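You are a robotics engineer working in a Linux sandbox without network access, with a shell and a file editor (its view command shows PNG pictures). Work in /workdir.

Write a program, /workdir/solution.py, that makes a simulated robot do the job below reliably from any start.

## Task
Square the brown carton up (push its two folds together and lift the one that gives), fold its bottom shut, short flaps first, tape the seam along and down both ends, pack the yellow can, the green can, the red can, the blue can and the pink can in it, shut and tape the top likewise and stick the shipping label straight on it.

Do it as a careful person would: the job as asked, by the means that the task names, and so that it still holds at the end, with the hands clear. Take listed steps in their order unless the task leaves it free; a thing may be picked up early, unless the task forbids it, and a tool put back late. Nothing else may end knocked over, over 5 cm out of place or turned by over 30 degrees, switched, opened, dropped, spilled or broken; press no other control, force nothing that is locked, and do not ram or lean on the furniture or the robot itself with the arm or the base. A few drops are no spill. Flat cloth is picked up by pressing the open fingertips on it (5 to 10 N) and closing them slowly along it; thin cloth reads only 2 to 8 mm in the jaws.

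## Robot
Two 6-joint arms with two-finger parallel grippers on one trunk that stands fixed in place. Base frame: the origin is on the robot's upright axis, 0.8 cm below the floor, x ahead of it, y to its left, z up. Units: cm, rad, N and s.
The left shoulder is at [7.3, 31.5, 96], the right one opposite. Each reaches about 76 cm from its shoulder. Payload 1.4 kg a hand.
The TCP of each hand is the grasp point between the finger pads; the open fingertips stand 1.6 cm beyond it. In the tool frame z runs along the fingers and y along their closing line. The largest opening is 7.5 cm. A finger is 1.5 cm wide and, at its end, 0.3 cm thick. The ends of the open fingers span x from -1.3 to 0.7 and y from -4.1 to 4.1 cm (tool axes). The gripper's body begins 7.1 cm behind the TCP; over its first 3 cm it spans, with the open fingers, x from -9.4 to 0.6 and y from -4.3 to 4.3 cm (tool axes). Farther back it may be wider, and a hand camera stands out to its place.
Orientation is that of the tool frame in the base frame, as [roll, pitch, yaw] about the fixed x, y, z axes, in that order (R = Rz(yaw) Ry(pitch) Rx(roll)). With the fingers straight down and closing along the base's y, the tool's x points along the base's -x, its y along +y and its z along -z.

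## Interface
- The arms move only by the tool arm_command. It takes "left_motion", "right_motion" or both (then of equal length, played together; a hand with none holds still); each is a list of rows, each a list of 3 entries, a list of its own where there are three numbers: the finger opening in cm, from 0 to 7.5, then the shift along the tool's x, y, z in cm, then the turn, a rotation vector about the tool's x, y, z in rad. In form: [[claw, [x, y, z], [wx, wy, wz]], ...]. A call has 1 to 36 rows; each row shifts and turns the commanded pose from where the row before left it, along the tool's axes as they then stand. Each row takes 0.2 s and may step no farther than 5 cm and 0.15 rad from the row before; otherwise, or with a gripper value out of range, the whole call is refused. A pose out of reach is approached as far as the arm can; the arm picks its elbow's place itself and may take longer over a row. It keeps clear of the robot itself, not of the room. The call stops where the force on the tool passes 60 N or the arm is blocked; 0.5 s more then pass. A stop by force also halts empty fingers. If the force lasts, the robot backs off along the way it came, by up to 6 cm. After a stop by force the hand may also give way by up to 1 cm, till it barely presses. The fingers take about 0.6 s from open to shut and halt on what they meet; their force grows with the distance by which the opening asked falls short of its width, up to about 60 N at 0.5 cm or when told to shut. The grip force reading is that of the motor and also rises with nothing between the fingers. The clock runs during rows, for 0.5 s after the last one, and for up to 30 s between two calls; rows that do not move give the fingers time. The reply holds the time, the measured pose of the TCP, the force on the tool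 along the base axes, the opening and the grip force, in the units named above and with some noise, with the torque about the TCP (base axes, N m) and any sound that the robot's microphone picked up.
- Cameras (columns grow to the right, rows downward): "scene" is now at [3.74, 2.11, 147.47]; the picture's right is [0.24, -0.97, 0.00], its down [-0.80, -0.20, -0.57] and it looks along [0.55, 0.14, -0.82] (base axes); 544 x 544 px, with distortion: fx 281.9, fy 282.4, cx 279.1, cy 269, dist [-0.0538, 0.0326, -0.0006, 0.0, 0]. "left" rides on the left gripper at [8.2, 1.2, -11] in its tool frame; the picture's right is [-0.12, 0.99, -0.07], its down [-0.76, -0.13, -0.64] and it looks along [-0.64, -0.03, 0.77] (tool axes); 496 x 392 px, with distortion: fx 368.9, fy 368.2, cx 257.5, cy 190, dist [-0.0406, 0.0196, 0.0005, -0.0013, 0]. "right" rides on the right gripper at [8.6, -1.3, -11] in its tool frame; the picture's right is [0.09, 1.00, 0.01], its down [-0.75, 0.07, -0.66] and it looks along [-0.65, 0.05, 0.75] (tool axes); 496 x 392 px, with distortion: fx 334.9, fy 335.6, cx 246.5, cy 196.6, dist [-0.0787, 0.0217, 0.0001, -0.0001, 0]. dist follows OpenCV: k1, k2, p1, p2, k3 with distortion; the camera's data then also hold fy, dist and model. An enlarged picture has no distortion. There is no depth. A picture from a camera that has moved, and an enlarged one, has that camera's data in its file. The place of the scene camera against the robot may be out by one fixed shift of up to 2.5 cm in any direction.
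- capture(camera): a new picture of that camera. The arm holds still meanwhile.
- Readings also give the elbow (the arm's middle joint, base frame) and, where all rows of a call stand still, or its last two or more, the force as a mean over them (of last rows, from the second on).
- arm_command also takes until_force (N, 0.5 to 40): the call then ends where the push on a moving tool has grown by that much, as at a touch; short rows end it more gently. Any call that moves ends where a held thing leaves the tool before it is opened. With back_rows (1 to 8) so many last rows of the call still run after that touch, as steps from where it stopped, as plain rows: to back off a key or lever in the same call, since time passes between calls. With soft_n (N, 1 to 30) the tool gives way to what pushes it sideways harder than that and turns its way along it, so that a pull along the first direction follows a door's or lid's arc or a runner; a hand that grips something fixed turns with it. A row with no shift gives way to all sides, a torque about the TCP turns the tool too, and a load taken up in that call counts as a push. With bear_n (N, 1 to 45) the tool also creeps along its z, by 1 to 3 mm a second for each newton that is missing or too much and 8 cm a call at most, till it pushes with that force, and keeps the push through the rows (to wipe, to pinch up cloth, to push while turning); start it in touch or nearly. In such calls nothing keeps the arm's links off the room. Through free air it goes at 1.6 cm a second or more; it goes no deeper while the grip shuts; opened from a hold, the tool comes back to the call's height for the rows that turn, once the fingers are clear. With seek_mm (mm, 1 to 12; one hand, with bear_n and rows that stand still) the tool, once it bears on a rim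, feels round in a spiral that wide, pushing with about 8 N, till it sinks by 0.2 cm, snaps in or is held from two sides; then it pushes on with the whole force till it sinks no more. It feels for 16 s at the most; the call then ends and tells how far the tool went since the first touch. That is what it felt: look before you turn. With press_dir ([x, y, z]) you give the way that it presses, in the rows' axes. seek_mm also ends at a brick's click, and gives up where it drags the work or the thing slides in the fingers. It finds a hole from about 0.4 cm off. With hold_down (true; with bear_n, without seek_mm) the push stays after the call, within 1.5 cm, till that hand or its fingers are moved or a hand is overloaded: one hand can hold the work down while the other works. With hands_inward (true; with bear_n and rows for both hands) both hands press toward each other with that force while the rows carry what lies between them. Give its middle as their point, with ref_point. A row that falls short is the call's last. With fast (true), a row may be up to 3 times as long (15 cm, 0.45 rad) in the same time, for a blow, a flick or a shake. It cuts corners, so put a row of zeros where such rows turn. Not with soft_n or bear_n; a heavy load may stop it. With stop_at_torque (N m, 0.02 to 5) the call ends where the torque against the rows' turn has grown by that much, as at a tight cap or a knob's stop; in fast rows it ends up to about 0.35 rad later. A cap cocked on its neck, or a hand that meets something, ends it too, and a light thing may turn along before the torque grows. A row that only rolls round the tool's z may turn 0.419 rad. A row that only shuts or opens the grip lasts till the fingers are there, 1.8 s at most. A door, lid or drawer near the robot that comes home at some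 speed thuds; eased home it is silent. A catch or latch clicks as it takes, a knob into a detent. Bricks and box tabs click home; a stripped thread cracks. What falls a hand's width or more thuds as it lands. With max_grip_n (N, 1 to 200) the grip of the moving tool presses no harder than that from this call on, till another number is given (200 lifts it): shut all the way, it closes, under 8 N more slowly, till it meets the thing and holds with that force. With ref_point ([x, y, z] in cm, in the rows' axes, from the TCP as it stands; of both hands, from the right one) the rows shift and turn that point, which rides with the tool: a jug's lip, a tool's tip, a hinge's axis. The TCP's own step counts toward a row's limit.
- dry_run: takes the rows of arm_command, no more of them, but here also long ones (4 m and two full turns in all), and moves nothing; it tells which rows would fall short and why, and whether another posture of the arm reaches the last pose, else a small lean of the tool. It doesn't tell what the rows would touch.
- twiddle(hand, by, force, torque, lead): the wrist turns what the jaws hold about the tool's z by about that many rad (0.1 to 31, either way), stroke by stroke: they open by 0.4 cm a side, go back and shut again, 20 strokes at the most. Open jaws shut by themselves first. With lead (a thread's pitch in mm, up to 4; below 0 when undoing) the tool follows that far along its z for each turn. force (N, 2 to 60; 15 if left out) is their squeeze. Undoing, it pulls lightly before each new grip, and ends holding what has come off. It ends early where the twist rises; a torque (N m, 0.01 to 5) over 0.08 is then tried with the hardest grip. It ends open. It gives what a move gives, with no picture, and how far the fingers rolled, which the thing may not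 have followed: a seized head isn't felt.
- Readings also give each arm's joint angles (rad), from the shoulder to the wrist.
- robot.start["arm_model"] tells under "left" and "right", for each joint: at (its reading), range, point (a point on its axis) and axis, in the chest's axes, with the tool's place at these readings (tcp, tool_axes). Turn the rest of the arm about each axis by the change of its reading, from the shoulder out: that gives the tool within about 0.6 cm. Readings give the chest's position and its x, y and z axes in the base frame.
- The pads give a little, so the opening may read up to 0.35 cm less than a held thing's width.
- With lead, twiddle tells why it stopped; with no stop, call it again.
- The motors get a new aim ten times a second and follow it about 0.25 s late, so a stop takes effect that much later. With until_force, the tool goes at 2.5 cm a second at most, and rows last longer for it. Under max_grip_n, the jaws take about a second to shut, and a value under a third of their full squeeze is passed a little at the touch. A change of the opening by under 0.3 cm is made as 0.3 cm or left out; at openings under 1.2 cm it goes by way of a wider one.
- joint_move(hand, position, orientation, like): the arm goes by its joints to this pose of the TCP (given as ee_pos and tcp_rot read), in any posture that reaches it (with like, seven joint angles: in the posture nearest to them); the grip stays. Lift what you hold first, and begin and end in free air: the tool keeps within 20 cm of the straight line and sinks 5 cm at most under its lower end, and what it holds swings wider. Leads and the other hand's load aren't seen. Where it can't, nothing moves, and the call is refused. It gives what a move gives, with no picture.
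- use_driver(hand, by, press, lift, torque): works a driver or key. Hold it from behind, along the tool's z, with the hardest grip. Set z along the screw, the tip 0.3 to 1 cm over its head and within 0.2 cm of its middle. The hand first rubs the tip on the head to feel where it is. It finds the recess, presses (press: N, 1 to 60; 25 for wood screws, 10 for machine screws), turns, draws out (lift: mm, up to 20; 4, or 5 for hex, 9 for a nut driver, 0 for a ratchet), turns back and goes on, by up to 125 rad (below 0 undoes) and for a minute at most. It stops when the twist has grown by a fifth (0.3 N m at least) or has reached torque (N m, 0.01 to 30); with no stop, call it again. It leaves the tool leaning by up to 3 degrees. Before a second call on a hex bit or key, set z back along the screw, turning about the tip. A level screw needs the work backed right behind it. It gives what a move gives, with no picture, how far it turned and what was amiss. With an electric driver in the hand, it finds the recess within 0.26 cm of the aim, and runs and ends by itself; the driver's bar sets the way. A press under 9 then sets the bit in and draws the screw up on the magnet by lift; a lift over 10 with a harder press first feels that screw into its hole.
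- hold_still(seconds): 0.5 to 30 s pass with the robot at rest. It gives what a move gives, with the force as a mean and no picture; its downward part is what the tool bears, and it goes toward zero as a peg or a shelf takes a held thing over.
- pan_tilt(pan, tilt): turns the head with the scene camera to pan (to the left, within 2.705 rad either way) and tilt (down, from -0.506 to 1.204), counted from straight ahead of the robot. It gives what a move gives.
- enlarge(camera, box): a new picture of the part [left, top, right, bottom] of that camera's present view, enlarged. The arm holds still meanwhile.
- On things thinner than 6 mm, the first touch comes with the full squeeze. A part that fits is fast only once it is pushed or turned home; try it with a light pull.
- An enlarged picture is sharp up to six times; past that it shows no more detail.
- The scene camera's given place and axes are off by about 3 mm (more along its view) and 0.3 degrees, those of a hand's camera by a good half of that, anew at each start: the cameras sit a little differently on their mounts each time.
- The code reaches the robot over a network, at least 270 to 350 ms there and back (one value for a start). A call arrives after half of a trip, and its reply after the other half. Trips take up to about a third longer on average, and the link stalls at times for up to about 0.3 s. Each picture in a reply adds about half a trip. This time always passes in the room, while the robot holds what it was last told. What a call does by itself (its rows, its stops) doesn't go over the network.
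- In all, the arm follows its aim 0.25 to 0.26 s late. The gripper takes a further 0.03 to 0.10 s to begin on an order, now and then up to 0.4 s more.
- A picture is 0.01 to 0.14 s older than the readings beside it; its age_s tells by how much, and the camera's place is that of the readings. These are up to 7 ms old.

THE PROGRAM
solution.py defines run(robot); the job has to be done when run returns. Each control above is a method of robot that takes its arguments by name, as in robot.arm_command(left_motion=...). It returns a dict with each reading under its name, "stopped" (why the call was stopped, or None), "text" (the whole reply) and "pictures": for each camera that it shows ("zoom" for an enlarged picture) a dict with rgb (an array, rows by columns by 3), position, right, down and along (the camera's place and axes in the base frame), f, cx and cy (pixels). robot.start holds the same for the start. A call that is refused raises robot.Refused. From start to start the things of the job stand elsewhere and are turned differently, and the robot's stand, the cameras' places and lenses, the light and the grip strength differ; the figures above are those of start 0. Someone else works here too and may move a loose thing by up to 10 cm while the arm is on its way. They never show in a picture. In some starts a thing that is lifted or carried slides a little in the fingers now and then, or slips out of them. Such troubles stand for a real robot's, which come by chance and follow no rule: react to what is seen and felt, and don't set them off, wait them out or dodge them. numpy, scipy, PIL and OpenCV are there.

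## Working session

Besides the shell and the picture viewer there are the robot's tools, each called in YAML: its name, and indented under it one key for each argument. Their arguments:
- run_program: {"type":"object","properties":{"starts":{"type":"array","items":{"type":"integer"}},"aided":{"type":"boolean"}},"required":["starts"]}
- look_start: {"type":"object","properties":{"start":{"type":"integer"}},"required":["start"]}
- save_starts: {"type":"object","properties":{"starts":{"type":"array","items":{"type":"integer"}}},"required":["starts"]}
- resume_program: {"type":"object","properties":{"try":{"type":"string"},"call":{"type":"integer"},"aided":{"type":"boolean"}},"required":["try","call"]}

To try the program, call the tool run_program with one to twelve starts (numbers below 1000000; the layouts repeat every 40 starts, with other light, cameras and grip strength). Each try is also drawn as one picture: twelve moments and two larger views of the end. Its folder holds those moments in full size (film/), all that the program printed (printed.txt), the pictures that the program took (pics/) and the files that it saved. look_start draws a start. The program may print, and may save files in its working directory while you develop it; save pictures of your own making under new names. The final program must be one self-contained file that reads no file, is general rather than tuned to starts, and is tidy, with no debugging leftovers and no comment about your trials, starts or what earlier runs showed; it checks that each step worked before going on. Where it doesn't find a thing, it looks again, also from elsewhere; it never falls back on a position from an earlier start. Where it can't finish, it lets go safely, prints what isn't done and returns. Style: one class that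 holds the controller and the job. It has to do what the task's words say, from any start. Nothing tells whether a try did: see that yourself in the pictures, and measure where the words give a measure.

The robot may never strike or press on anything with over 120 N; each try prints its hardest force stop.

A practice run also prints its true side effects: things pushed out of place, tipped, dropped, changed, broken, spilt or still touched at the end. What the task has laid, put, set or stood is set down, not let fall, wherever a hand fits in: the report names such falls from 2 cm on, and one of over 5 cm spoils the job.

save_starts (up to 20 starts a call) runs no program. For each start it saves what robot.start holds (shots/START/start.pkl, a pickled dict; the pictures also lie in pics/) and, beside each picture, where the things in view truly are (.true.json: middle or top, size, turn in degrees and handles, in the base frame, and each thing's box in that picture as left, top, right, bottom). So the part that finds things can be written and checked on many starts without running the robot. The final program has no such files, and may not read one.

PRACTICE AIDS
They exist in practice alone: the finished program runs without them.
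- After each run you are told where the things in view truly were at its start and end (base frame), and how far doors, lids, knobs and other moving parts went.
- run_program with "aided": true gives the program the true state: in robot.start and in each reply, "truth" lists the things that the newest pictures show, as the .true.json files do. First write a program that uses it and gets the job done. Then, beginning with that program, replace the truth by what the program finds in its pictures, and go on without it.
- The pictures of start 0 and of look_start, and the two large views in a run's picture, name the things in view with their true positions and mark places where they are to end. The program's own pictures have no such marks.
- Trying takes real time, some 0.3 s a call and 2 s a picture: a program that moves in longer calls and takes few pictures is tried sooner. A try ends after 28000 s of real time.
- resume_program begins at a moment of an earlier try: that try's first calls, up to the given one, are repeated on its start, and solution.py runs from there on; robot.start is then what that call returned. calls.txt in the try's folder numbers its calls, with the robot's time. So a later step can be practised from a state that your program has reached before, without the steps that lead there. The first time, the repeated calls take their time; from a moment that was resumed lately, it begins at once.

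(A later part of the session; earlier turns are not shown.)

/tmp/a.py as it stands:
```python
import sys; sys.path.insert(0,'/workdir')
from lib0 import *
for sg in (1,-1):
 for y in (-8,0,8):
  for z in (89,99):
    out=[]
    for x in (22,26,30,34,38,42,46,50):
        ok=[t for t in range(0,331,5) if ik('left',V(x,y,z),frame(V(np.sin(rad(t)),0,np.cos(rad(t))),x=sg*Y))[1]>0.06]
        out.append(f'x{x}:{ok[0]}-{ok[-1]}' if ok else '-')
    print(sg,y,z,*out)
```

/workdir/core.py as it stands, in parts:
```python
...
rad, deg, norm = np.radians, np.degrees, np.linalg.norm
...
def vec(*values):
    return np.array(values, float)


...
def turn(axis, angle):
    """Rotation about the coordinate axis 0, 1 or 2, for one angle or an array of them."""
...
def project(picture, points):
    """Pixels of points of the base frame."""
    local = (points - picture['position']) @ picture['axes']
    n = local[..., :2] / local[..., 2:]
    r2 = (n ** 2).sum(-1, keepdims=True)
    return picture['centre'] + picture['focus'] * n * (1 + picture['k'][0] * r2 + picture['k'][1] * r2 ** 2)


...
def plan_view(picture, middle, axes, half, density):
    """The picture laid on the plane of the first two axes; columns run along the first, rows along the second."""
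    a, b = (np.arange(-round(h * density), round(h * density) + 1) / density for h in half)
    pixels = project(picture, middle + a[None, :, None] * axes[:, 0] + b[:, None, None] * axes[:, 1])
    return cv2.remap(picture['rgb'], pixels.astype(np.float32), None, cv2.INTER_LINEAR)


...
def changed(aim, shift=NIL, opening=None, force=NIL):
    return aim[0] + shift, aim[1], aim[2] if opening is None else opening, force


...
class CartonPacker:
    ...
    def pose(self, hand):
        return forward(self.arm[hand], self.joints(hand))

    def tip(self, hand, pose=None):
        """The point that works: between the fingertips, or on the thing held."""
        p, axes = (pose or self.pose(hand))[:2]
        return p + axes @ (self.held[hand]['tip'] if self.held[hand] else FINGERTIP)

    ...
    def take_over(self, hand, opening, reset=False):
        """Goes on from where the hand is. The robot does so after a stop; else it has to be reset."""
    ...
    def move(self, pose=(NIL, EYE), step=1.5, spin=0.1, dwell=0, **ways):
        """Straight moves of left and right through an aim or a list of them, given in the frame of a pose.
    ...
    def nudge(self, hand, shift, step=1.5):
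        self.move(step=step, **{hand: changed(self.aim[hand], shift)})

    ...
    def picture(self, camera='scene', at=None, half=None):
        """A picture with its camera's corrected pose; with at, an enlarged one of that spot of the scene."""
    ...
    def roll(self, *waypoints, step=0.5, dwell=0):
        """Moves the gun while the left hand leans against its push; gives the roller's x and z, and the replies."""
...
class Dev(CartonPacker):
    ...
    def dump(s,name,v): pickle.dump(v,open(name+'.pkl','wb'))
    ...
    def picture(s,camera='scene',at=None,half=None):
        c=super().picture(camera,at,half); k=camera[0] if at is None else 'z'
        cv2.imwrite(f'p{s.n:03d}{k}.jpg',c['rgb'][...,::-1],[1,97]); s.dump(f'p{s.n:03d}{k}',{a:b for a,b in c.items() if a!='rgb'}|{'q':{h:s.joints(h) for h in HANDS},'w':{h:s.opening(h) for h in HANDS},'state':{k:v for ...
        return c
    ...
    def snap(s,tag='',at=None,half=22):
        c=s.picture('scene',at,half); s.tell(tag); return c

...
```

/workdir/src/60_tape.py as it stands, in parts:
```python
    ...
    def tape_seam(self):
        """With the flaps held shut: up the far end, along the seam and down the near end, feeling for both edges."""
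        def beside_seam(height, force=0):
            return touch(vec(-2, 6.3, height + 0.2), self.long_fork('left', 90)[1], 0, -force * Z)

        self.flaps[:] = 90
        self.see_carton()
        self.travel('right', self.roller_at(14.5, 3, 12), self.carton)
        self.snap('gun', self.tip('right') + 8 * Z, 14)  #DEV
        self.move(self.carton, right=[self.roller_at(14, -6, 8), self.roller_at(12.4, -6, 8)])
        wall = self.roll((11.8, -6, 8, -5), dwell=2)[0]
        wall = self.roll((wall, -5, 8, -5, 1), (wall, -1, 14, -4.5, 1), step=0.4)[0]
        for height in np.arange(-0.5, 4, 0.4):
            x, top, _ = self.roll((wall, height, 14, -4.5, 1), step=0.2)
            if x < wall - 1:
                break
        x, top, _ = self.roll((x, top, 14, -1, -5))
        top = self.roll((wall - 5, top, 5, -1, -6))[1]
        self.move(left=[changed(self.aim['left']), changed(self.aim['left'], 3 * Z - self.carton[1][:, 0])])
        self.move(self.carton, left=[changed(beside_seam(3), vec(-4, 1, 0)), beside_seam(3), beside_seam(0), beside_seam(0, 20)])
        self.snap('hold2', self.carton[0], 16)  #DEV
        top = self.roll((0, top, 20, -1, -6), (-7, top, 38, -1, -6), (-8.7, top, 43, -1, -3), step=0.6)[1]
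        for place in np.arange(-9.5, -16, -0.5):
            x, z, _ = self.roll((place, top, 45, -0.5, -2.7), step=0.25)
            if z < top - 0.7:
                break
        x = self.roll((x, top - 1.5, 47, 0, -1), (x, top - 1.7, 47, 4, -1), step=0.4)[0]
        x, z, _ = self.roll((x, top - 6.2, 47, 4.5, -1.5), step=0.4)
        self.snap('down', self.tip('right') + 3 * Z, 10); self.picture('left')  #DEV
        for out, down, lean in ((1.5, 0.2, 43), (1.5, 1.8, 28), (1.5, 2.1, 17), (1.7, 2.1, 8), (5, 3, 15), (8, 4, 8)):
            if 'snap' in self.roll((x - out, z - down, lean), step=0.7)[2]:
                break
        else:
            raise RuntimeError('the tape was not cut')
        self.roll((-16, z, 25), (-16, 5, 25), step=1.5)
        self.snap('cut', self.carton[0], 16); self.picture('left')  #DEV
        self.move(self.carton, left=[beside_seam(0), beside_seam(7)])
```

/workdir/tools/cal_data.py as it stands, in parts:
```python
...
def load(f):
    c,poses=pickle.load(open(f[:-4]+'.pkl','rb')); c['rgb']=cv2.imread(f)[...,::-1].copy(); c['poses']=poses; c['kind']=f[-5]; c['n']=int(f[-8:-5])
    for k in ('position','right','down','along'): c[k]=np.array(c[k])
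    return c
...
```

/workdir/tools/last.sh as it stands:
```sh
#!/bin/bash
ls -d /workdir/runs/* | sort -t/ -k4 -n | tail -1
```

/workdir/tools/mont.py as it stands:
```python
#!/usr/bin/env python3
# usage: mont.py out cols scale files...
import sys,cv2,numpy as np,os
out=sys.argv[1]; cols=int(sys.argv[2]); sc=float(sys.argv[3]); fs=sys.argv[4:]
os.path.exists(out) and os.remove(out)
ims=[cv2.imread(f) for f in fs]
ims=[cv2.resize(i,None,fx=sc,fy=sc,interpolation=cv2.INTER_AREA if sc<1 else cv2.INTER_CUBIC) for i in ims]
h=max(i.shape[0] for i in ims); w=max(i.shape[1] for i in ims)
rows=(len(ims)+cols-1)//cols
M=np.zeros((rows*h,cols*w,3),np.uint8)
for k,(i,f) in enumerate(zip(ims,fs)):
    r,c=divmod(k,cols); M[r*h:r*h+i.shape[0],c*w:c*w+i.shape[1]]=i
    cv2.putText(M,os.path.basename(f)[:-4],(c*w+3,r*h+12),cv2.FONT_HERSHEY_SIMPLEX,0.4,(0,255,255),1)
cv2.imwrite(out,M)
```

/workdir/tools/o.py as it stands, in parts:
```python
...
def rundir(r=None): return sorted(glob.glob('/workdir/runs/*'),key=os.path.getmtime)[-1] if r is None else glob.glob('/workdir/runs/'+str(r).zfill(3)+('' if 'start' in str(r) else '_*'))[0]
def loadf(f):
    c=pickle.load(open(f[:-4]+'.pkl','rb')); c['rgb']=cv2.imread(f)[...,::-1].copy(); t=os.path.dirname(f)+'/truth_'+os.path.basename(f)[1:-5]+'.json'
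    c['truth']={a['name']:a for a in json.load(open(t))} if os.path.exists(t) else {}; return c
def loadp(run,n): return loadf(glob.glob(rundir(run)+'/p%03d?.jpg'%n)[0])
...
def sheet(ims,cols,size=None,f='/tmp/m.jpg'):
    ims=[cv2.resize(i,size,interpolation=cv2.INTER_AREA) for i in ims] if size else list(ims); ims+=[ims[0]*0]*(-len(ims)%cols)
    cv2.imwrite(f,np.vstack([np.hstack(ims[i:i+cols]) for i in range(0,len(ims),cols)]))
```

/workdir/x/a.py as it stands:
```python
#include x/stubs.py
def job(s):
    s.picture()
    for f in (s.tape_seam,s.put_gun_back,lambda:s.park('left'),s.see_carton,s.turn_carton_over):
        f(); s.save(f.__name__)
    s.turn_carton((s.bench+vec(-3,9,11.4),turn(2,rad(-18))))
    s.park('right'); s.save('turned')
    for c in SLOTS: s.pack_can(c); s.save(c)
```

```bash
cd /workdir && rm -f /tmp/m.jpg; R=$(tools/last.sh); python3 tools/mont.py /tmp/m.jpg 3 1 $R/p196z.jpg $R/p197l.jpg $R/p175z.jpg; ls runs/067_start18/*z.jpg | tail -12
```

```text
runs/067_start18/p068z.jpg
runs/067_start18/p070z.jpg
runs/067_start18/p072z.jpg
runs/067_start18/p074z.jpg
runs/067_start18/p079z.jpg
runs/067_start18/p080z.jpg
runs/067_start18/p081z.jpg
runs/067_start18/p082z.jpg
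runs/067_start18/p083z.jpg
runs/067_start18/p084z.jpg
runs/067_start18/p085z.jpg
runs/067_start18/p086z.jpg
```

View /tmp/m.jpg

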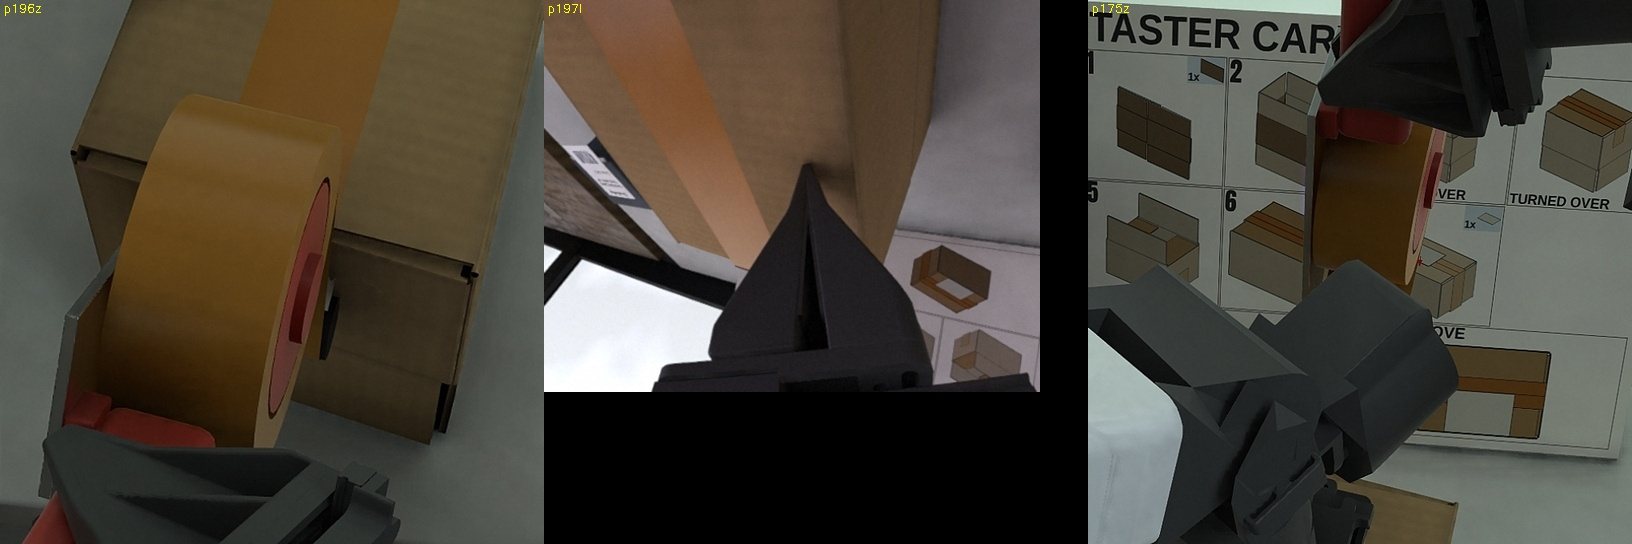

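```bash
cd /workdir && rm -f /tmp/m.jpg; cat > /tmp/t.py <<'E'
import sys; sys.path.insert(0,"/workdir/tools"); from o import *
ims=[]
for run in ('067_start18','067_start5','067_start7'):
  best=None
  for f in sorted(glob.glob(rundir(run)+'/p0[78]?z.jpg')):
    c=loadf(f); t=c['truth'].get('red tape gun')
    if t:
        d=norm(project(c,vec(*t['centre']))-272)
        if best is None or d<best[0]: best=(d,c,t)
  _,c,t=best; print(t)
  A=turn(2,rad(t['yaw'])); im=plan_view(c,vec(*t['centre'])+2.6*Z,A*[1,-1,1],(18,10),22)[...,::-1].copy()
  im=cv2.convertScaleAbs(im,alpha=1.4)
  for x in range(-18,19,2): cv2.line(im,((x+18)*22,0),((x+18)*22,8 if x else 30),(255,0,0))
  for y in range(-10,11,2): cv2.line(im,(792,(y+10)*22),(784 if y else 760,(y+10)*22),(255,0,0))
  ims.append(im)
c=loadp('071',165); ims.append(cv2.resize(c['rgb'][...,::-1],ims[0].shape[1::-1]))
sheet(ims,2)
E
python3 /tmp/t.py; python3 -c "
import cv2;i=cv2.imread('/workdir/runs/067_start18/p005z.jpg');cv2.imwrite('/tmp/l.jpg',cv2.convertScaleAbs(cv2.resize(i,None,fx=2,fy=2,interpolation=cv2.INTER_CUBIC),alpha=1.5)[150:900])"
```

```text
{'name': 'red tape gun', 'centre': [33.6, -42.0, 76.3], 'size': [30.7, 12.5, 5.8], 'yaw': -100.0, 'tilt': 0, 'foot_top_z': [73.4, 79.2], 'handles': [[33.5, -32.5, 76.3]]}
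{'name': 'red tape gun', 'centre': [31.1, -38.6, 76.0], 'size': [30.7, 12.5, 5.8], 'yaw': -80.0, 'tilt': 0, 'foot_top_z': [73.1, 78.9], 'handles': [[27.9, -29.7, 76.0]]}
{'name': 'red tape gun', 'centre': [48.3, -24.7, 76.1], 'size': [30.7, 12.5, 5.8], 'yaw': -114.0, 'tilt': 0, 'foot_top_z': [73.2, 79.0], 'handles': [[50.4, -15.4, 76.1]]}
```

View /tmp/m.jpg

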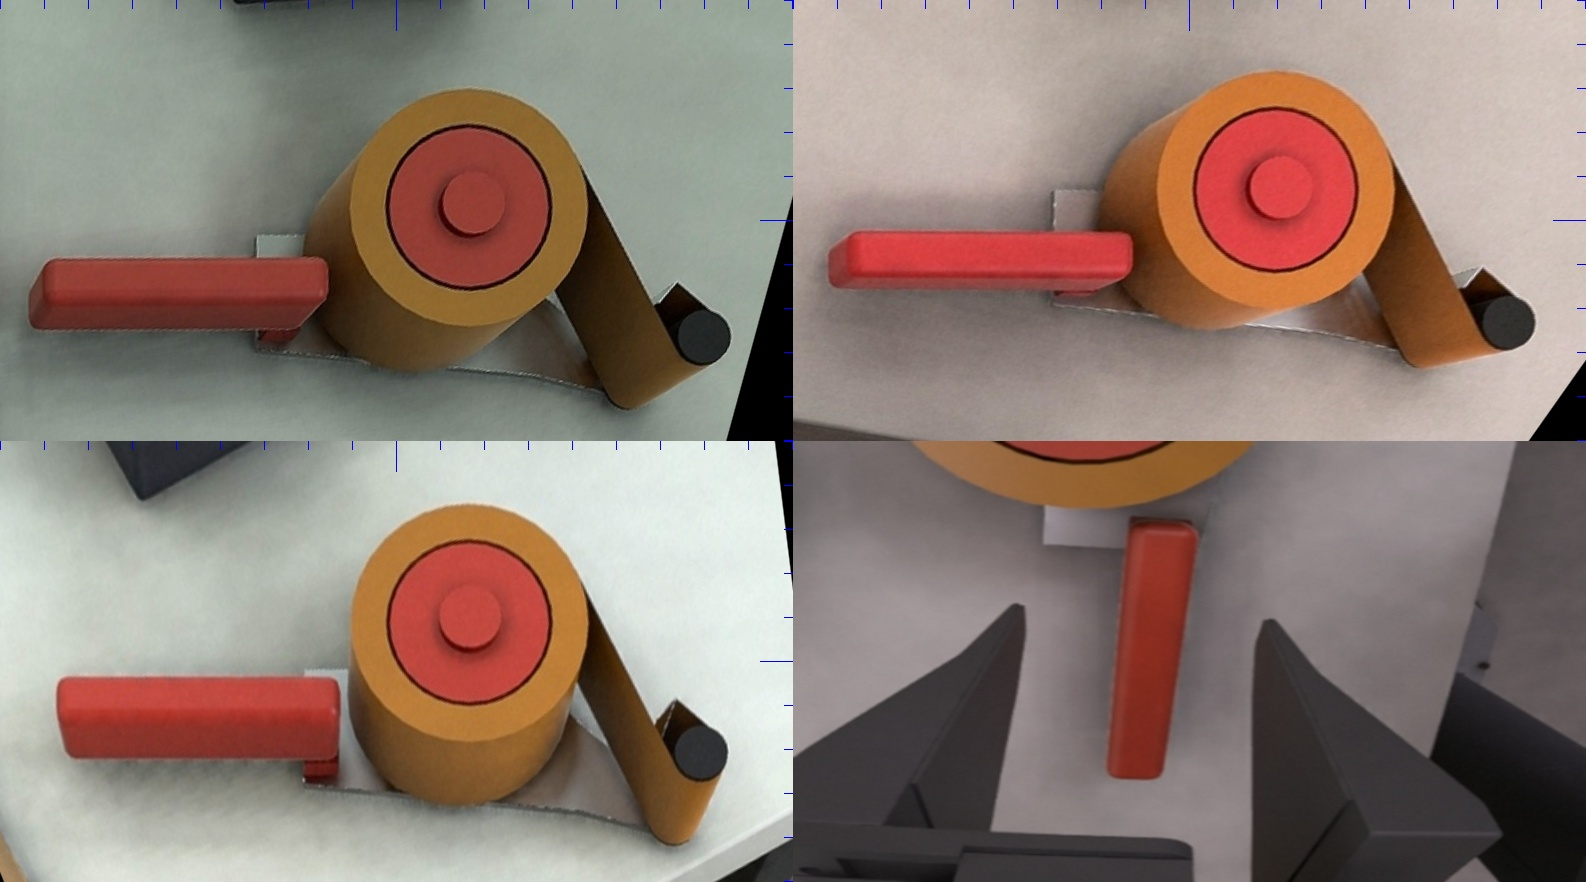

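View /tmp/l.jpg

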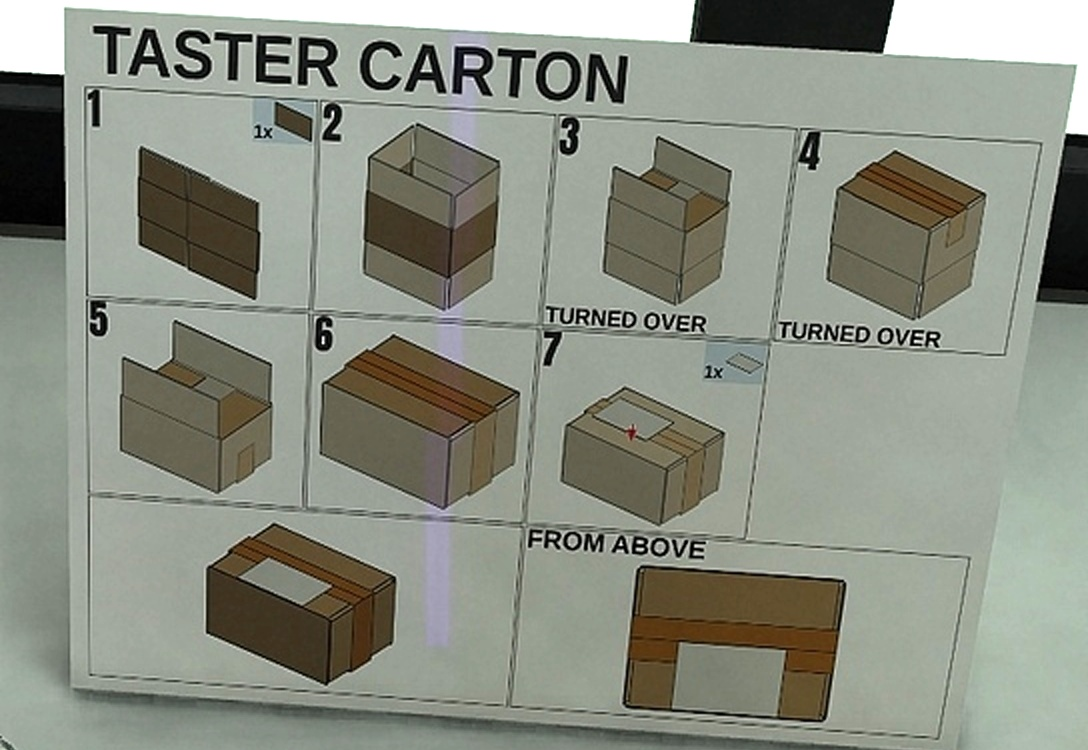

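```bash
cd /workdir
cat > x/b.py <<'E'
#include x/stubs.py
def job(s):
    hold=s.aim['left']
    s.take_over('right',0,True); s.take_over('left',0,True); s.move(left=hold)
    log=s.log
    def quiet(*w,**k):
        s.log=lambda *a:None
        try: return s.roll(*w,**k)
        finally: del s.log
    def trial(tag,anchor,W):
        out=[]
        for w in W:
            x,z,t=quiet(w,step=0.7); d=vec(*anchor)-(x,z); lean=deg(np.arcsin((s.pose('right')[1]@s.held['right']['grasp'][1].T)[2,1]))
            out.append('%.1f/%.0f'%(norm(d),90+deg(np.arctan2(d[1],d[0])+np.arcsin(min(1,1.2/norm(d))))-lean))
            if 'snap' in t: out.append('SNAP '+str(np.round(w,1))); break
        log(tag,*out); return 'snap' in t
    def restart(depth):
        quiet((-14,-1.5,47),step=1.5); quiet((-12.3,-1.5,47,4)); x,z,t=quiet((-12.3,-depth,47,4.5,-1)); log('restart',x,z,t.count('rip')-2); return x,z
    x,z,_=quiet((-12.3,-5.3,47,4.5))
    trial('down',(x+1.2,z),[(x-1.2,z-d,46) for d in range(0,10)])
    quiet((-15.5,z,45),(-15.5,6,30),step=1.5); s.nudge('right',-8*Y); s.snap('a',s.carton[0]-10*X,12); s.nudge('right',8*Y)
    x,z=restart(5.3)
    trial('rise',(x+1.2,z),[(-14,z,45),(-16,z,35)]+[(-16,z+d,30) for d in range(1,16)])
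    quiet((-15.5,6,30),step=1.5); s.nudge('right',-8*Y); s.snap('b',s.carton[0]-10*X,12); s.nudge('right',8*Y)
    x,z=restart(3)
    trial('turn',(x+1.2,z),[(x-1.5,z,45),(x-1.5,z-1.5,45)]+[(x-1.5,z-1.5,l) for l in range(40,-15,-5)])
    quiet((-15.5,0,30),(-15.5,4,30),(4,4,10),step=1.5); quiet((4,1,10,0,-5)); x,z,_=quiet((1,1,10,-1,-5))
    trial('top',(x,z-1.2),[(x,z+1,10),(x-5,z+1,10)]+[(x-5,z+1,l) for l in range(0,-45,-4)])
    s.snap('c',s.carton[0],14)
E
python3 - <<'E'
import pickle
st=pickle.load(open('/workdir/runs/072_start18/state_203.pkl','rb')); st['n']=195; del st['reading']; pickle.dump(st,open('/workdir/runs/072_start18/state_195.pkl','wb'))
E
python3 tools/b.py x/b.py 072 195
```

```text
(no output)
```

resume_program:
  try: "072_start18"
  call: 195
  aided: true

```text
start 18: the program ran to its end; ended at 530 s after 76 calls; force stops 0; side effects: order box back bottom is still touched; order gun is still touched; picture: runs/073_start18/film.png
truly, at the start (base frame, cm): brown carton middle [42.5, 0.7, 73.6], turned -96.0 degrees; yellow can middle [58.5, 15.8, 77.7], turned 12.0 degrees; brown carton inside top [37.6, 1.2, 81.3], turned -96.0 degrees; green can middle [29.7, 30.5, 77.7], turned 168.0 degrees; red can middle [50.8, 28.5, 77.7], turned -164.0 degrees; blue can middle [43.2, 36.8, 77.7], turned 90.0 degrees; pink can middle [58.2, 24.2, 77.7], turned -165.0 degrees; shipping label middle [49.8, -45.8, 80.9], turned -96.0 degrees; red tape gun middle [33.6, -42.0, 76.3], turned -100.0 degrees; label feeder middle [52.3, -46.0, 77.2], turned -96.0 degrees; brown carton right bottom flap middle [31.7, -16.3, 73.9], turned to -0.0 degrees (shut 90.0, open 0.0); brown carton right wall middle [40.7, -17.2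, 73.9], turned to 2.0 degrees (shut 90.0, open 0.0); brown carton back bottom flap middle [31.6, -13.2, 74.5], turned to 0.0 degrees (shut 90.0, open 0.0); brown carton back wall middle [41.0, -14.2, 74.5], turned to 178.0 degrees (shut 90.0, open 0.0); brown carton right top flap middle [49.6, -18.1, 73.9], turned to -0.0 degrees (shut 90.0, open 0.0); brown carton back top flap middle [50.3, -15.2, 74.5], turned to 0.0 degrees (shut 90.0, open 0.0)
truly, at the end (base frame, cm): brown carton middle [46.3, -6.2, 86.6], turned -8.0 degrees; yellow can middle [58.5, 15.8, 77.7], turned 12.0 degrees; green can middle [29.7, 30.5, 77.7], turned 168.0 degrees; red can middle [54.0, 35.3, 77.7], turned -154.0 degrees; blue can middle [43.2, 36.8, 77.7], turned 90.0 degrees; pink can middle [58.2, 24.2, 77.7], turned -165.0 degrees; shipping label middle [49.8, -45.8, 80.9], turned -96.0 degrees; brown carton back bottom flap middle [47.3, 5.3, 92.1], turned to 90.5 degrees (shut 90.0, open 0.0); brown carton left bottom flap middle [40.3, 2.7, 91.4], turned to 95.8 degrees (shut 90.0, open 0.0); brown carton front bottom flap middle [46.8, -2.4, 92.8], turned to 80.2 degrees (shut 90.0, open 0.0); red tape gun middle [44.3, -2.6, 101.8], turned 150.0 degrees; brown carton back wall middle [47.9, 9.1, 86.6], turned to 87.6 degrees (shut 90.0, open 0.0); brown carton left wall middle [36.5, 3.1, 86.6], turned to 92.4 degrees (shut 90.0, open 0.0); brown carton right bottom flap middle [53.9, 0.3, 91.6], turned to 91.6 degrees (shut 90.0, open 0.0); brown carton right wall middle [57.7, -0.1, 86.6], turned to 92.4 degrees (shut 90.0, open 0.0); brown carton back top flap middle [47.9, 9.0, 77.2], turned to 1.8 degrees (shut 90.0, open 0.0)
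truly, parts that move: brown carton right bottom flap turns from 90 (shut) to 0 (open) degrees: -0 at the start, -0 to 95 on the way, 91.6 at the end; brown carton right wall turns from 90 (shut) to 0 (open) degrees: 2 at the start, 2 to 92.4 on the way, 92.4 at the end; brown carton back bottom flap turns from 90 (shut) to 0 (open) degrees: 0 at the start, 0 to 90.8 on the way, 90.5 at the end; brown carton back wall turns from 90 (shut) to 0 (open) degrees: 178 at the start, 87.6 to 178 on the way, 87.6 at the end; brown carton right top flap turns from 90 (shut) to 0 (open) degrees: -0 at the start, -0 to 1.2 on the way, 1.2 at the end; brown carton back top flap turns from 90 (shut) to 0 (open) degrees: 0 at the start, 0 to 6.1 on the way, 1.8 at the end; brown carton left bottom flap turns from 90 (shut) to 0 (open) degrees: 90.1 at the start, 89.6 to 101.2 on the way, 95.8 at the end; brown carton front bottom flap turns from 90 (shut) to 0 (open) degrees: 90.3 at the start, 9.5 to 90.3 on the way, 80.2 at the end
```

```bash
cd /workdir && cat $(tools/last.sh)/log.txt | grep -v "TRUE" | cut -c1-300; rm -f /tmp/m.jpg;  python3 tools/mont.py /tmp/m.jpg 3 0.8 $(tools/last.sh)/p*z.jpg
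```

```text
[209] down 2.0/71 2.1/81 2.0/84 1.8/92 1.5/103 1.4/114 1.4/127 1.3/144 1.0/171 1.0/178
[216] restart -13.44 -2.83 0
[233] rise 2.5/69 3.6/69 4.3/61 4.3/48 4.8/38 5.6/26 6.1/20 7.0/14 7.9/8 8.8/4 9.6/1 10.7/-3 11.6/-4 12.6/-7 13.3/-8 14.4/-10 15.3/-10
[240] restart -13.87 -2.67 0
[253] turn 2.8/72 3.1/96 3.2/98 3.7/96 4.3/94 4.3/95 3.8/93 3.8/96 4.1/97 4.3/98 4.5/98 4.7/100 4.7/101
[270] top 3.1/16 5.3/63 5.9/77 6.1/80 6.3/83 6.3/87 6.5/91 6.3/92 6.3/96 6.3/99 5.9/102 6.0/105 6.2/107 6.4/110
[271] CHECKPOINT end t 529.2
```

View /tmp/m.jpg

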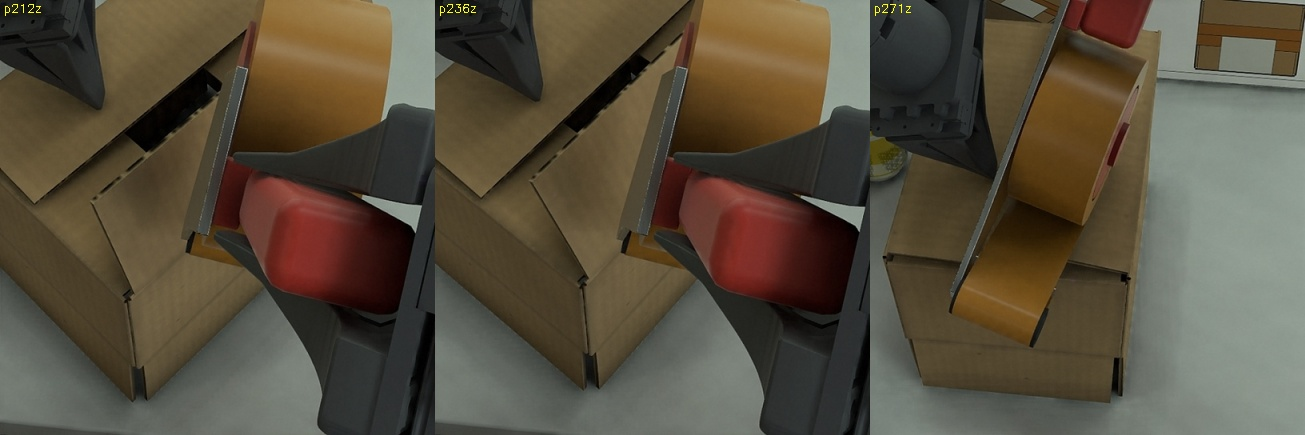

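```bash
cd /workdir && R=$(tools/last.sh); ls $R/film; sed -n '168,200p' $R/calls.txt | cut -c1-100; echo; sed -n '168,200p' runs/072*/calls.txt | cut -c1-100 | tail -8; rm -f /tmp/m.jpg;  python3 tools/mont.py /tmp/m.jpg 4 0.7 $(ls $R/film/* | tail -8)
```

```text
00_344s.png
01_365s.png
02_365s.png
03_388s.png
04_409s.png
05_432s.png
06_432s.png
07_455s.png
08_480s.png
09_506s.png
10_506s.png
11_530s.png
168 342.0 s arm_command
169 344.0 s arm_command
170 344.3 s enlarge
171 349.6 s arm_command
172 349.9 s capture
173 350.4 s enlarge
174 355.6 s arm_command
175 355.9 s enlarge
176 358.7 s arm_command
177 360.8 s arm_command
178 364.8 s arm_command
179 366.3 s arm_command
180 367.5 s arm_command
181 368.8 s arm_command
182 371.2 s arm_command
183 372.9 s arm_command
184 376.1 s arm_command
185 379.6 s arm_command
186 379.9 s enlarge
187 388.2 s arm_command
188 391.4 s arm_command
189 393.5 s arm_command
190 394.8 s arm_command
191 396.0 s arm_command
192 397.3 s arm_command
193 398.6 s arm_command
194 401.2 s arm_command
195 404.4 s arm_command
196 405.5 s joint_move
197 406.6 s joint_move
198 408.8 s arm_command
199 411.5 s arm_command
200 414.3 s arm_command

193 399.7 s arm_command
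194 402.5 s arm_command
195 405.7 s arm_command
196 406.1 s enlarge
197 406.6 s capture
198 408.0 s arm_command
199 410.4 s arm_command
200 412.5 s arm_command
```

View /tmp/m.jpg

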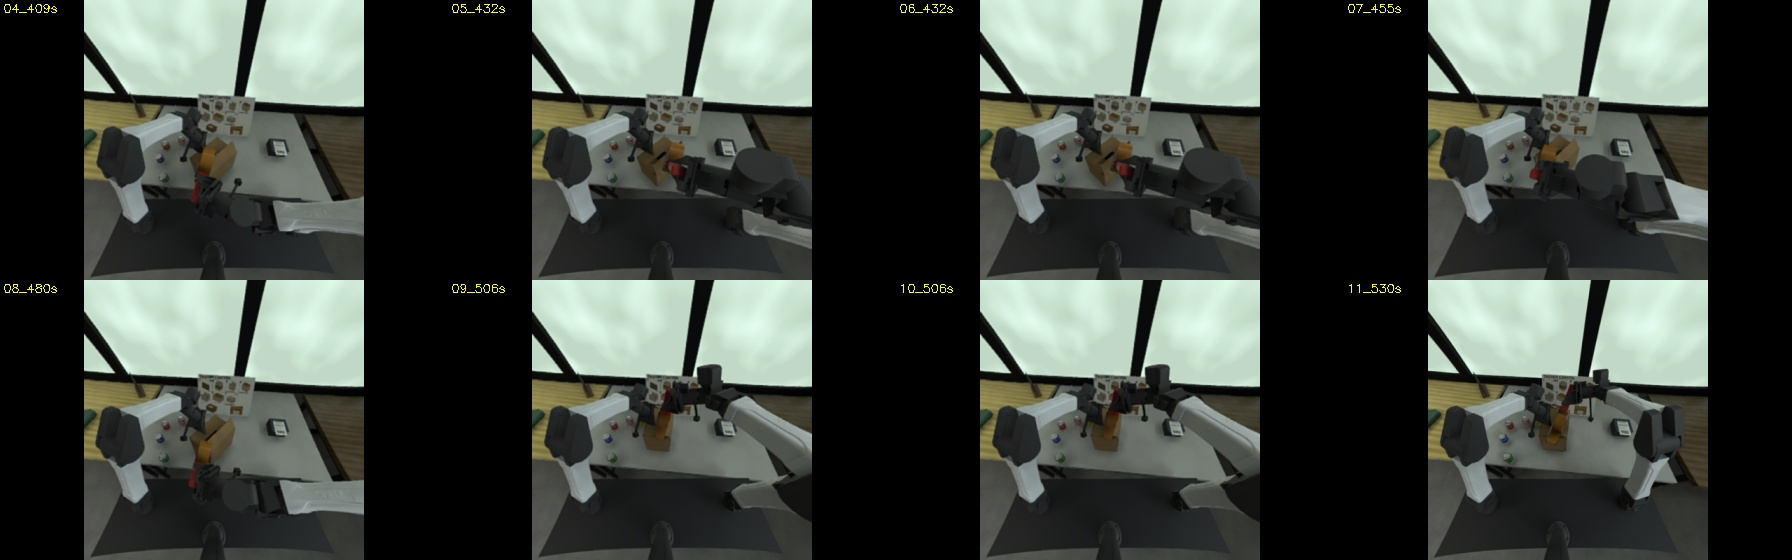

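```bash
cd /workdir && R=$(tools/last.sh); rm -f /tmp/m.jpg; ls runs/072*/film; python3 - <<E
import cv2,glob,numpy as np
F=sorted(glob.glob('$R/film/*'))
G=sorted(glob.glob('runs/072*/film/*'))
ims=[cv2.resize(cv2.imread(f)[150:400,150:400],None,fx=1.6,fy=1.6,interpolation=cv2.INTER_CUBIC) for f in (F[0],F[1],F[3],F[9])]
cv2.imwrite('/tmp/m.jpg',cv2.convertScaleAbs(np.hstack(ims),alpha=1.5))
E
```

```text
00_330s.png
01_350s.png
02_350s.png
03_350s.png
04_350s.png
05_369s.png
06_369s.png
07_389s.png
08_389s.png
09_410s.png
10_410s.png
11_418s.png
```

View /tmp/m.jpg

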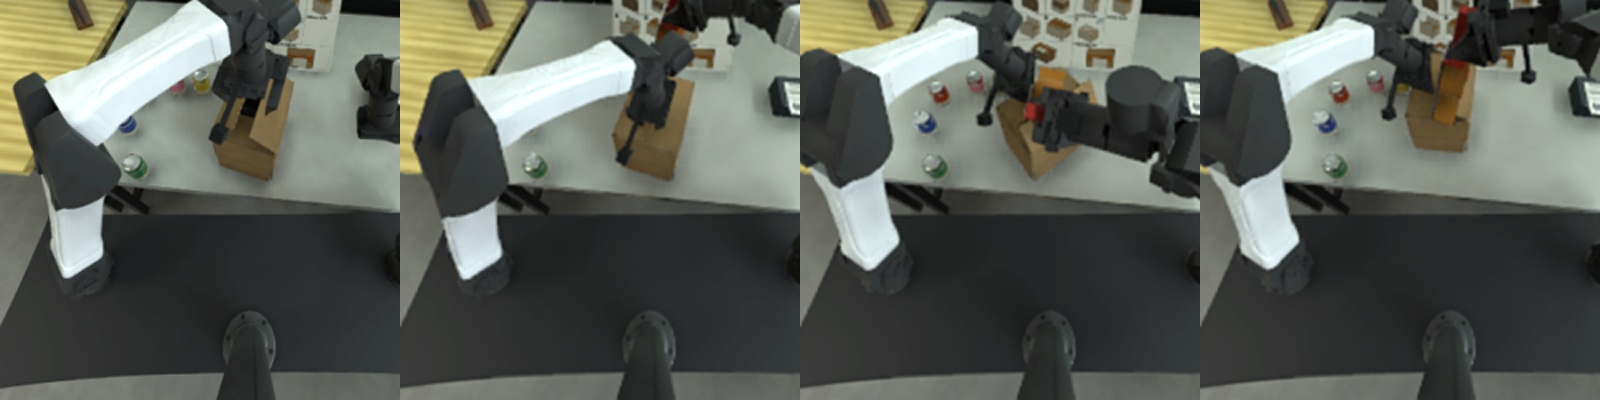

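```bash
cd /workdir && python3 - <<'E'
s=open('src/60_tape.py').read()
a=s.index("        self.snap('down'"); b=s.index("        self.move(self.carton, left=[beside_seam(0), beside_seam(7)])")
cut=s[a:b]
s=s[:a]+"        self.cut_tape(x, z)\n"+s[b:]+"\n    def cut_tape(self, x, z):\n"+cut.split('\n',1)[1]
s=s.replace("self.snap('gun', self.tip('right') + 8 * Z, 14)","self.picture('right')")
open('src/60_tape.py','w').write(s)
s=open('x/b.py').read()
s=s.replace("""def job(s):
    hold=s.aim['left']
    s.take_over('right',0,True); s.take_over('left',0,True); s.move(left=hold)
""","def cut(s,x,z):\n").replace("    x,z,_=quiet((-12.3,-5.3,47,4.5))\n","").replace("t.count('rip')-2","t.count('rip')-t.count('grip')")
s+="    s.picture('right')\nDev.cut_tape=cut\ndef job(s): s.picture(); s.tape_seam()\n"
open('x/b.py','w').write(s)
E
python3 tools/b.py x/b.py 071 171
```

```text
(no output)
```

resume_program:
  try: "071_start18"
  call: 171
  aided: true

```text
start 18: the program ran to its end; ended at 516 s after 92 calls; force stops 0; side effects: order gun is still touched; picture: runs/074_start18/film.png
truly, at the start (base frame, cm): brown carton middle [42.5, 0.7, 73.6], turned -96.0 degrees; yellow can middle [58.5, 15.8, 77.7], turned 12.0 degrees; brown carton inside top [37.6, 1.2, 81.3], turned -96.0 degrees; green can middle [29.7, 30.5, 77.7], turned 168.0 degrees; red can middle [50.8, 28.5, 77.7], turned -164.0 degrees; blue can middle [43.2, 36.8, 77.7], turned 90.0 degrees; pink can middle [58.2, 24.2, 77.7], turned -165.0 degrees; shipping label middle [49.8, -45.8, 80.9], turned -96.0 degrees; red tape gun middle [33.6, -42.0, 76.3], turned -100.0 degrees; label feeder middle [52.3, -46.0, 77.2], turned -96.0 degrees; brown carton right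 bottom flap middle [31.7, -16.3, 73.9], turned to -0.0 degrees (shut 90.0, open 0.0); brown carton right wall middle [40.7, -17.2, 73.9], turned to 2.0 degrees (shut 90.0, open 0.0); brown carton back bottom flap middle [31.6, -13.2, 74.5], turned to 0.0 degrees (shut 90.0, open 0.0); brown carton back wall middle [41.0, -14.2, 74.5], turned to 178.0 degrees (shut 90.0, open 0.0); brown carton right top flap middle [49.6, -18.1, 73.9], turned to -0.0 degrees (shut 90.0, open 0.0); brown carton back top flap middle [50.3, -15.2, 74.5], turned to 0.0 degrees (shut 90.0, open 0.0)
truly, at the end (base frame, cm): brown carton middle [37.6, -9.3, 86.6], turned -15.0 degrees; yellow can middle [58.5, 15.8, 77.7], turned 12.0 degrees; brown carton inside top [39.6, -1.9, 91.5], turned -15.0 degrees; green can middle [29.7, 30.5, 77.7], turned 168.0 degrees; red can middle [54.0, 35.3, 77.7], turned -154.0 degrees; blue can middle [43.2, 36.8, 77.7], turned 90.0 degrees; pink can middle [58.2, 24.2, 77.7], turned -165.0 degrees; shipping label middle [49.8, -45.8, 80.9], turned -96.0 degrees; red tape gun middle [49.5, -4.9, 101.2], turned 161.0 degrees; brown carton back bottom flap middle [41.2, 1.6, 92.1], turned to 90.3 degrees (shut 90.0, open 0.0); brown carton left bottom flap middle [33.2, -0.3, 91.7], turned to 90.1 degrees (shut 90.0, open 0.0); brown carton front bottom flap middle [38.6, -5.6, 92.1], turned to 90.1 degrees (shut 90.0, open 0.0); brown carton right bottom flap middle [46.6, -3.7, 91.7], turned to 90.5 degrees (shut 90.0, open 0.0); brown carton back wall middle [42.2, 5.3, 86.6], turned to 92.6 degrees (shut 90.0, open 0.0); brown carton left wall middle [29.6, 0.8, 86.6], turned to 87.4 degrees (shut 90.0, open 0.0); brown carton right wall middle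 [50.2, -4.8, 86.6], turned to 87.4 degrees (shut 90.0, open 0.0)
truly, parts that move: brown carton right bottom flap turns from 90 (shut) to 0 (open) degrees: -0 at the start, -0 to 90.5 on the way, 90.5 at the end; brown carton right wall turns from 90 (shut) to 0 (open) degrees: 2 at the start, 2 to 87.4 on the way, 87.4 at the end; brown carton back bottom flap turns from 90 (shut) to 0 (open) degrees: 0 at the start, 0 to 90.3 on the way, 90.3 at the end; brown carton back wall turns from 90 (shut) to 0 (open) degrees: 178 at the start, 92.6 to 178 on the way, 92.6 at the end; brown carton right top flap turns from 90 (shut) to 0 (open) degrees: -0 at the start, -0 to -0 on the way, -0 at the end; brown carton back top flap turns from 90 (shut) to 0 (open) degrees: 0 at the start, -1.4 to 0 on the way, -1.4 at the end; brown carton left bottom flap turns from 90 (shut) to 0 (open) degrees: 90.1 at the start, 90.1 to 90.1 on the way, 90.1 at the end; brown carton front bottom flap turns from 90 (shut) to 0 (open) degrees: 90.3 at the start, 90.1 to 90.3 on the way, 90.1 at the end
```

```bash
cd /workdir && cat $(tools/last.sh)/log.txt | grep -v "TRUE" | cut -c1-300; rm -f /tmp/m.jpg;  python3 tools/mont.py /tmp/m.jpg 3 0.8 $(ls $(tools/last.sh)/p*z.jpg | tail -3)
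```

```text
[173]    carton [39.93 -1.7  92.  ] -16 87.4 [90.1 90.5 90.3 90.3]
[177] roll [11.8 -6.   8.  -5. ] at [10.73  0.09 -5.86] F [-4.  1. -1.] lean 6 rips 0
[178] roll [10.73 -1.   14.   -4.5   1.  ] at [10.81  0.07 -0.68] F [-4.  1.  0.] lean 14 rips 2
[179] roll [10.81 -0.5  14.   -4.5   1.  ] at [10.71  0.14 -0.13] F [-4.  0.  0.] lean 14 rips 0
[180] roll [10.81 -0.1  14.   -4.5   1.  ] at [10.33  0.38  0.38] F [-4.  0.  0.] lean 14 rips 0
[181] roll [10.81  0.3  14.   -4.5   1.  ] at [7.48 1.2  1.17] F [-2. -0. -1.] lean 10 rips 1
[182] roll [ 7.48  1.17 14.   -1.   -5.  ] at [5.07 0.25 1.01] F [ 1.  0. -6.] lean 10 rips 1
[183] roll [ 5.81  1.01  5.   -1.   -6.  ] at [4.92 0.04 0.99] F [-0. -0. -6.] lean 4 rips 0
[188] roll [-8.7   0.99 43.   -1.   -3.  ] at [-9.42  0.34  1.11] F [ 0.  1. -4.] lean 42 rips 6
[189] roll [-9.5   1.11 45.   -0.5  -2.7 ] at [-9.89  0.26  1.15] F [-0. -0. -2.] lean 44 rips 0
[190] roll [-10.     1.11  45.    -0.5   -2.7 ] at [-10.34   0.28   1.17] F [-1. -1. -2.] lean 44 rips 0
[191] roll [-10.5    1.11  45.    -0.5   -2.7 ] at [-10.73   0.12   1.18] F [ 0.  0. -3.] lean 45 rips 0
[192] roll [-11.     1.11  45.    -0.5   -2.7 ] at [-11.25   0.12   1.14] F [ 1.  1. -4.] lean 45 rips 0
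[193] roll [-11.5    1.11  45.    -0.5   -2.7 ] at [-12.61  -0.1   -0.23] F [ 0.  0. -1.] lean 43 rips 0
[194] roll [-12.61  -0.59  47.     4.    -1.  ] at [-12.29  -0.79  -0.96] F [ 5.  1. -1.] lean 47 rips 0
[195] roll [-12.29  -5.09  47.     4.5   -1.5 ] at [-12.28  -0.41  -5.54] F [ 4. -0. -0.] lean 47 rips 2
[205] down 2.5/78 2.7/85 3.1/103 3.8/112 4.7/117 5.5/119 6.4/122 7.4/124 8.3/125 9.4/126
[212] restart -12.13 -5.13 1
[223] rise 3.4/71 5.0/67 5.3/61 5.6/49 6.0/40 6.6/31 7.4/24 8.1/18 8.7/14 9.6/9 10.5/6 SNAP [-16.    3.9  30. ]
[230] restart -12.12 -2.91 1
[243] turn 2.9/67 3.1/93 3.0/99 2.9/105 2.9/109 2.9/114 3.2/113 3.4/109 3.7/107 4.0/105 4.3/104 4.4/102 4.6/102
[260] top 2.4/15 5.6/65 5.5/80 5.5/84 5.5/89 5.4/90 5.5/95 5.5/100 5.6/104 5.8/107 5.8/112 5.7/115 5.4/119 5.3/120
[263] CHECKPOINT end t 516.0
```

View /tmp/m.jpg

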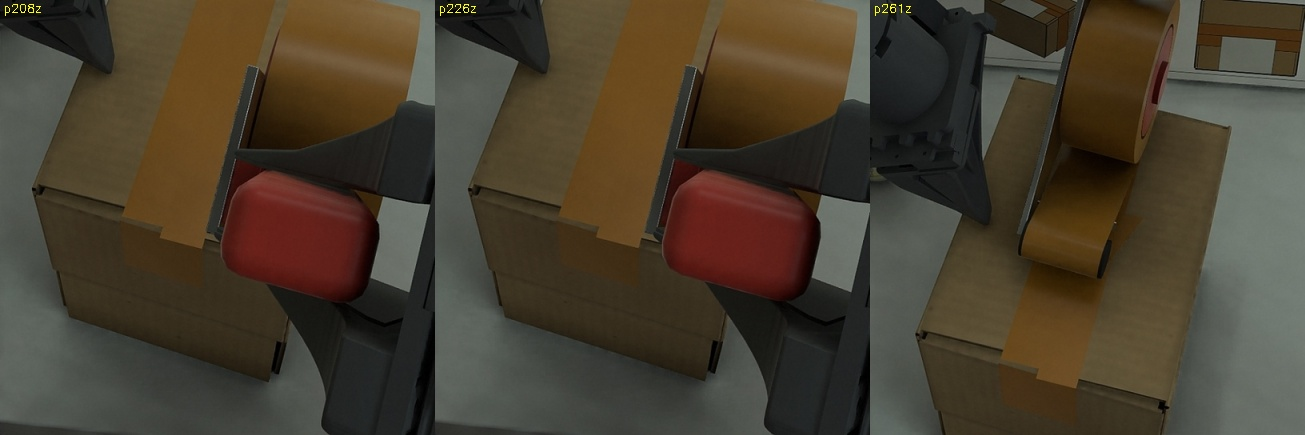

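```bash
cd /workdir
python3 - <<'E'
s=open('src/60_tape.py').read()
a=s.index("        wall = self.roll((11.8"); b=s.index("        self.move(left=[changed(self.aim['left']), ")
s=s[:a]+'''        wall = self.roll((11.5, -6, 8, -6), dwell=2)[0]
        wall = self.roll((wall, -5, 8, -5, 1), (wall, -2.5, 12, -4.5, 1), (wall, -1, 14, -3, 1), step=0.4)[0]
        for height in np.arange(-0.5, 4, 0.4):
            x, top, _ = self.roll((wall, height, 14, -2.7, 0.5), step=0.2)
            if x < wall - 1:
                break
        x, top, _ = self.roll((x - 0.5, top, 14, -0.5, -5))
        top = self.roll((wall - 6, top, 5, -1, -6))[1]
'''+s[b:]
s=s[:s.index("    def cut_tape")]+'''    def cut_tape(self, x, z):
        text = self.roll((x, z, 40, 5), (x - 0.5, z - 0.3, 28, 5), dwell=1)[2]
        text += self.roll((x - 3, z, 30), (x - 3.5, 7, 30), step=1.5)[2]
        self.snap('cut', self.carton[0], 16)  #DEV
        if 'snap' not in text:
            raise RuntimeError('the tape was not cut')
'''
open('src/60_tape.py','w').write(s)
E
python3 tools/b.py x/a.py 071 171
```

```text
(no output)
```

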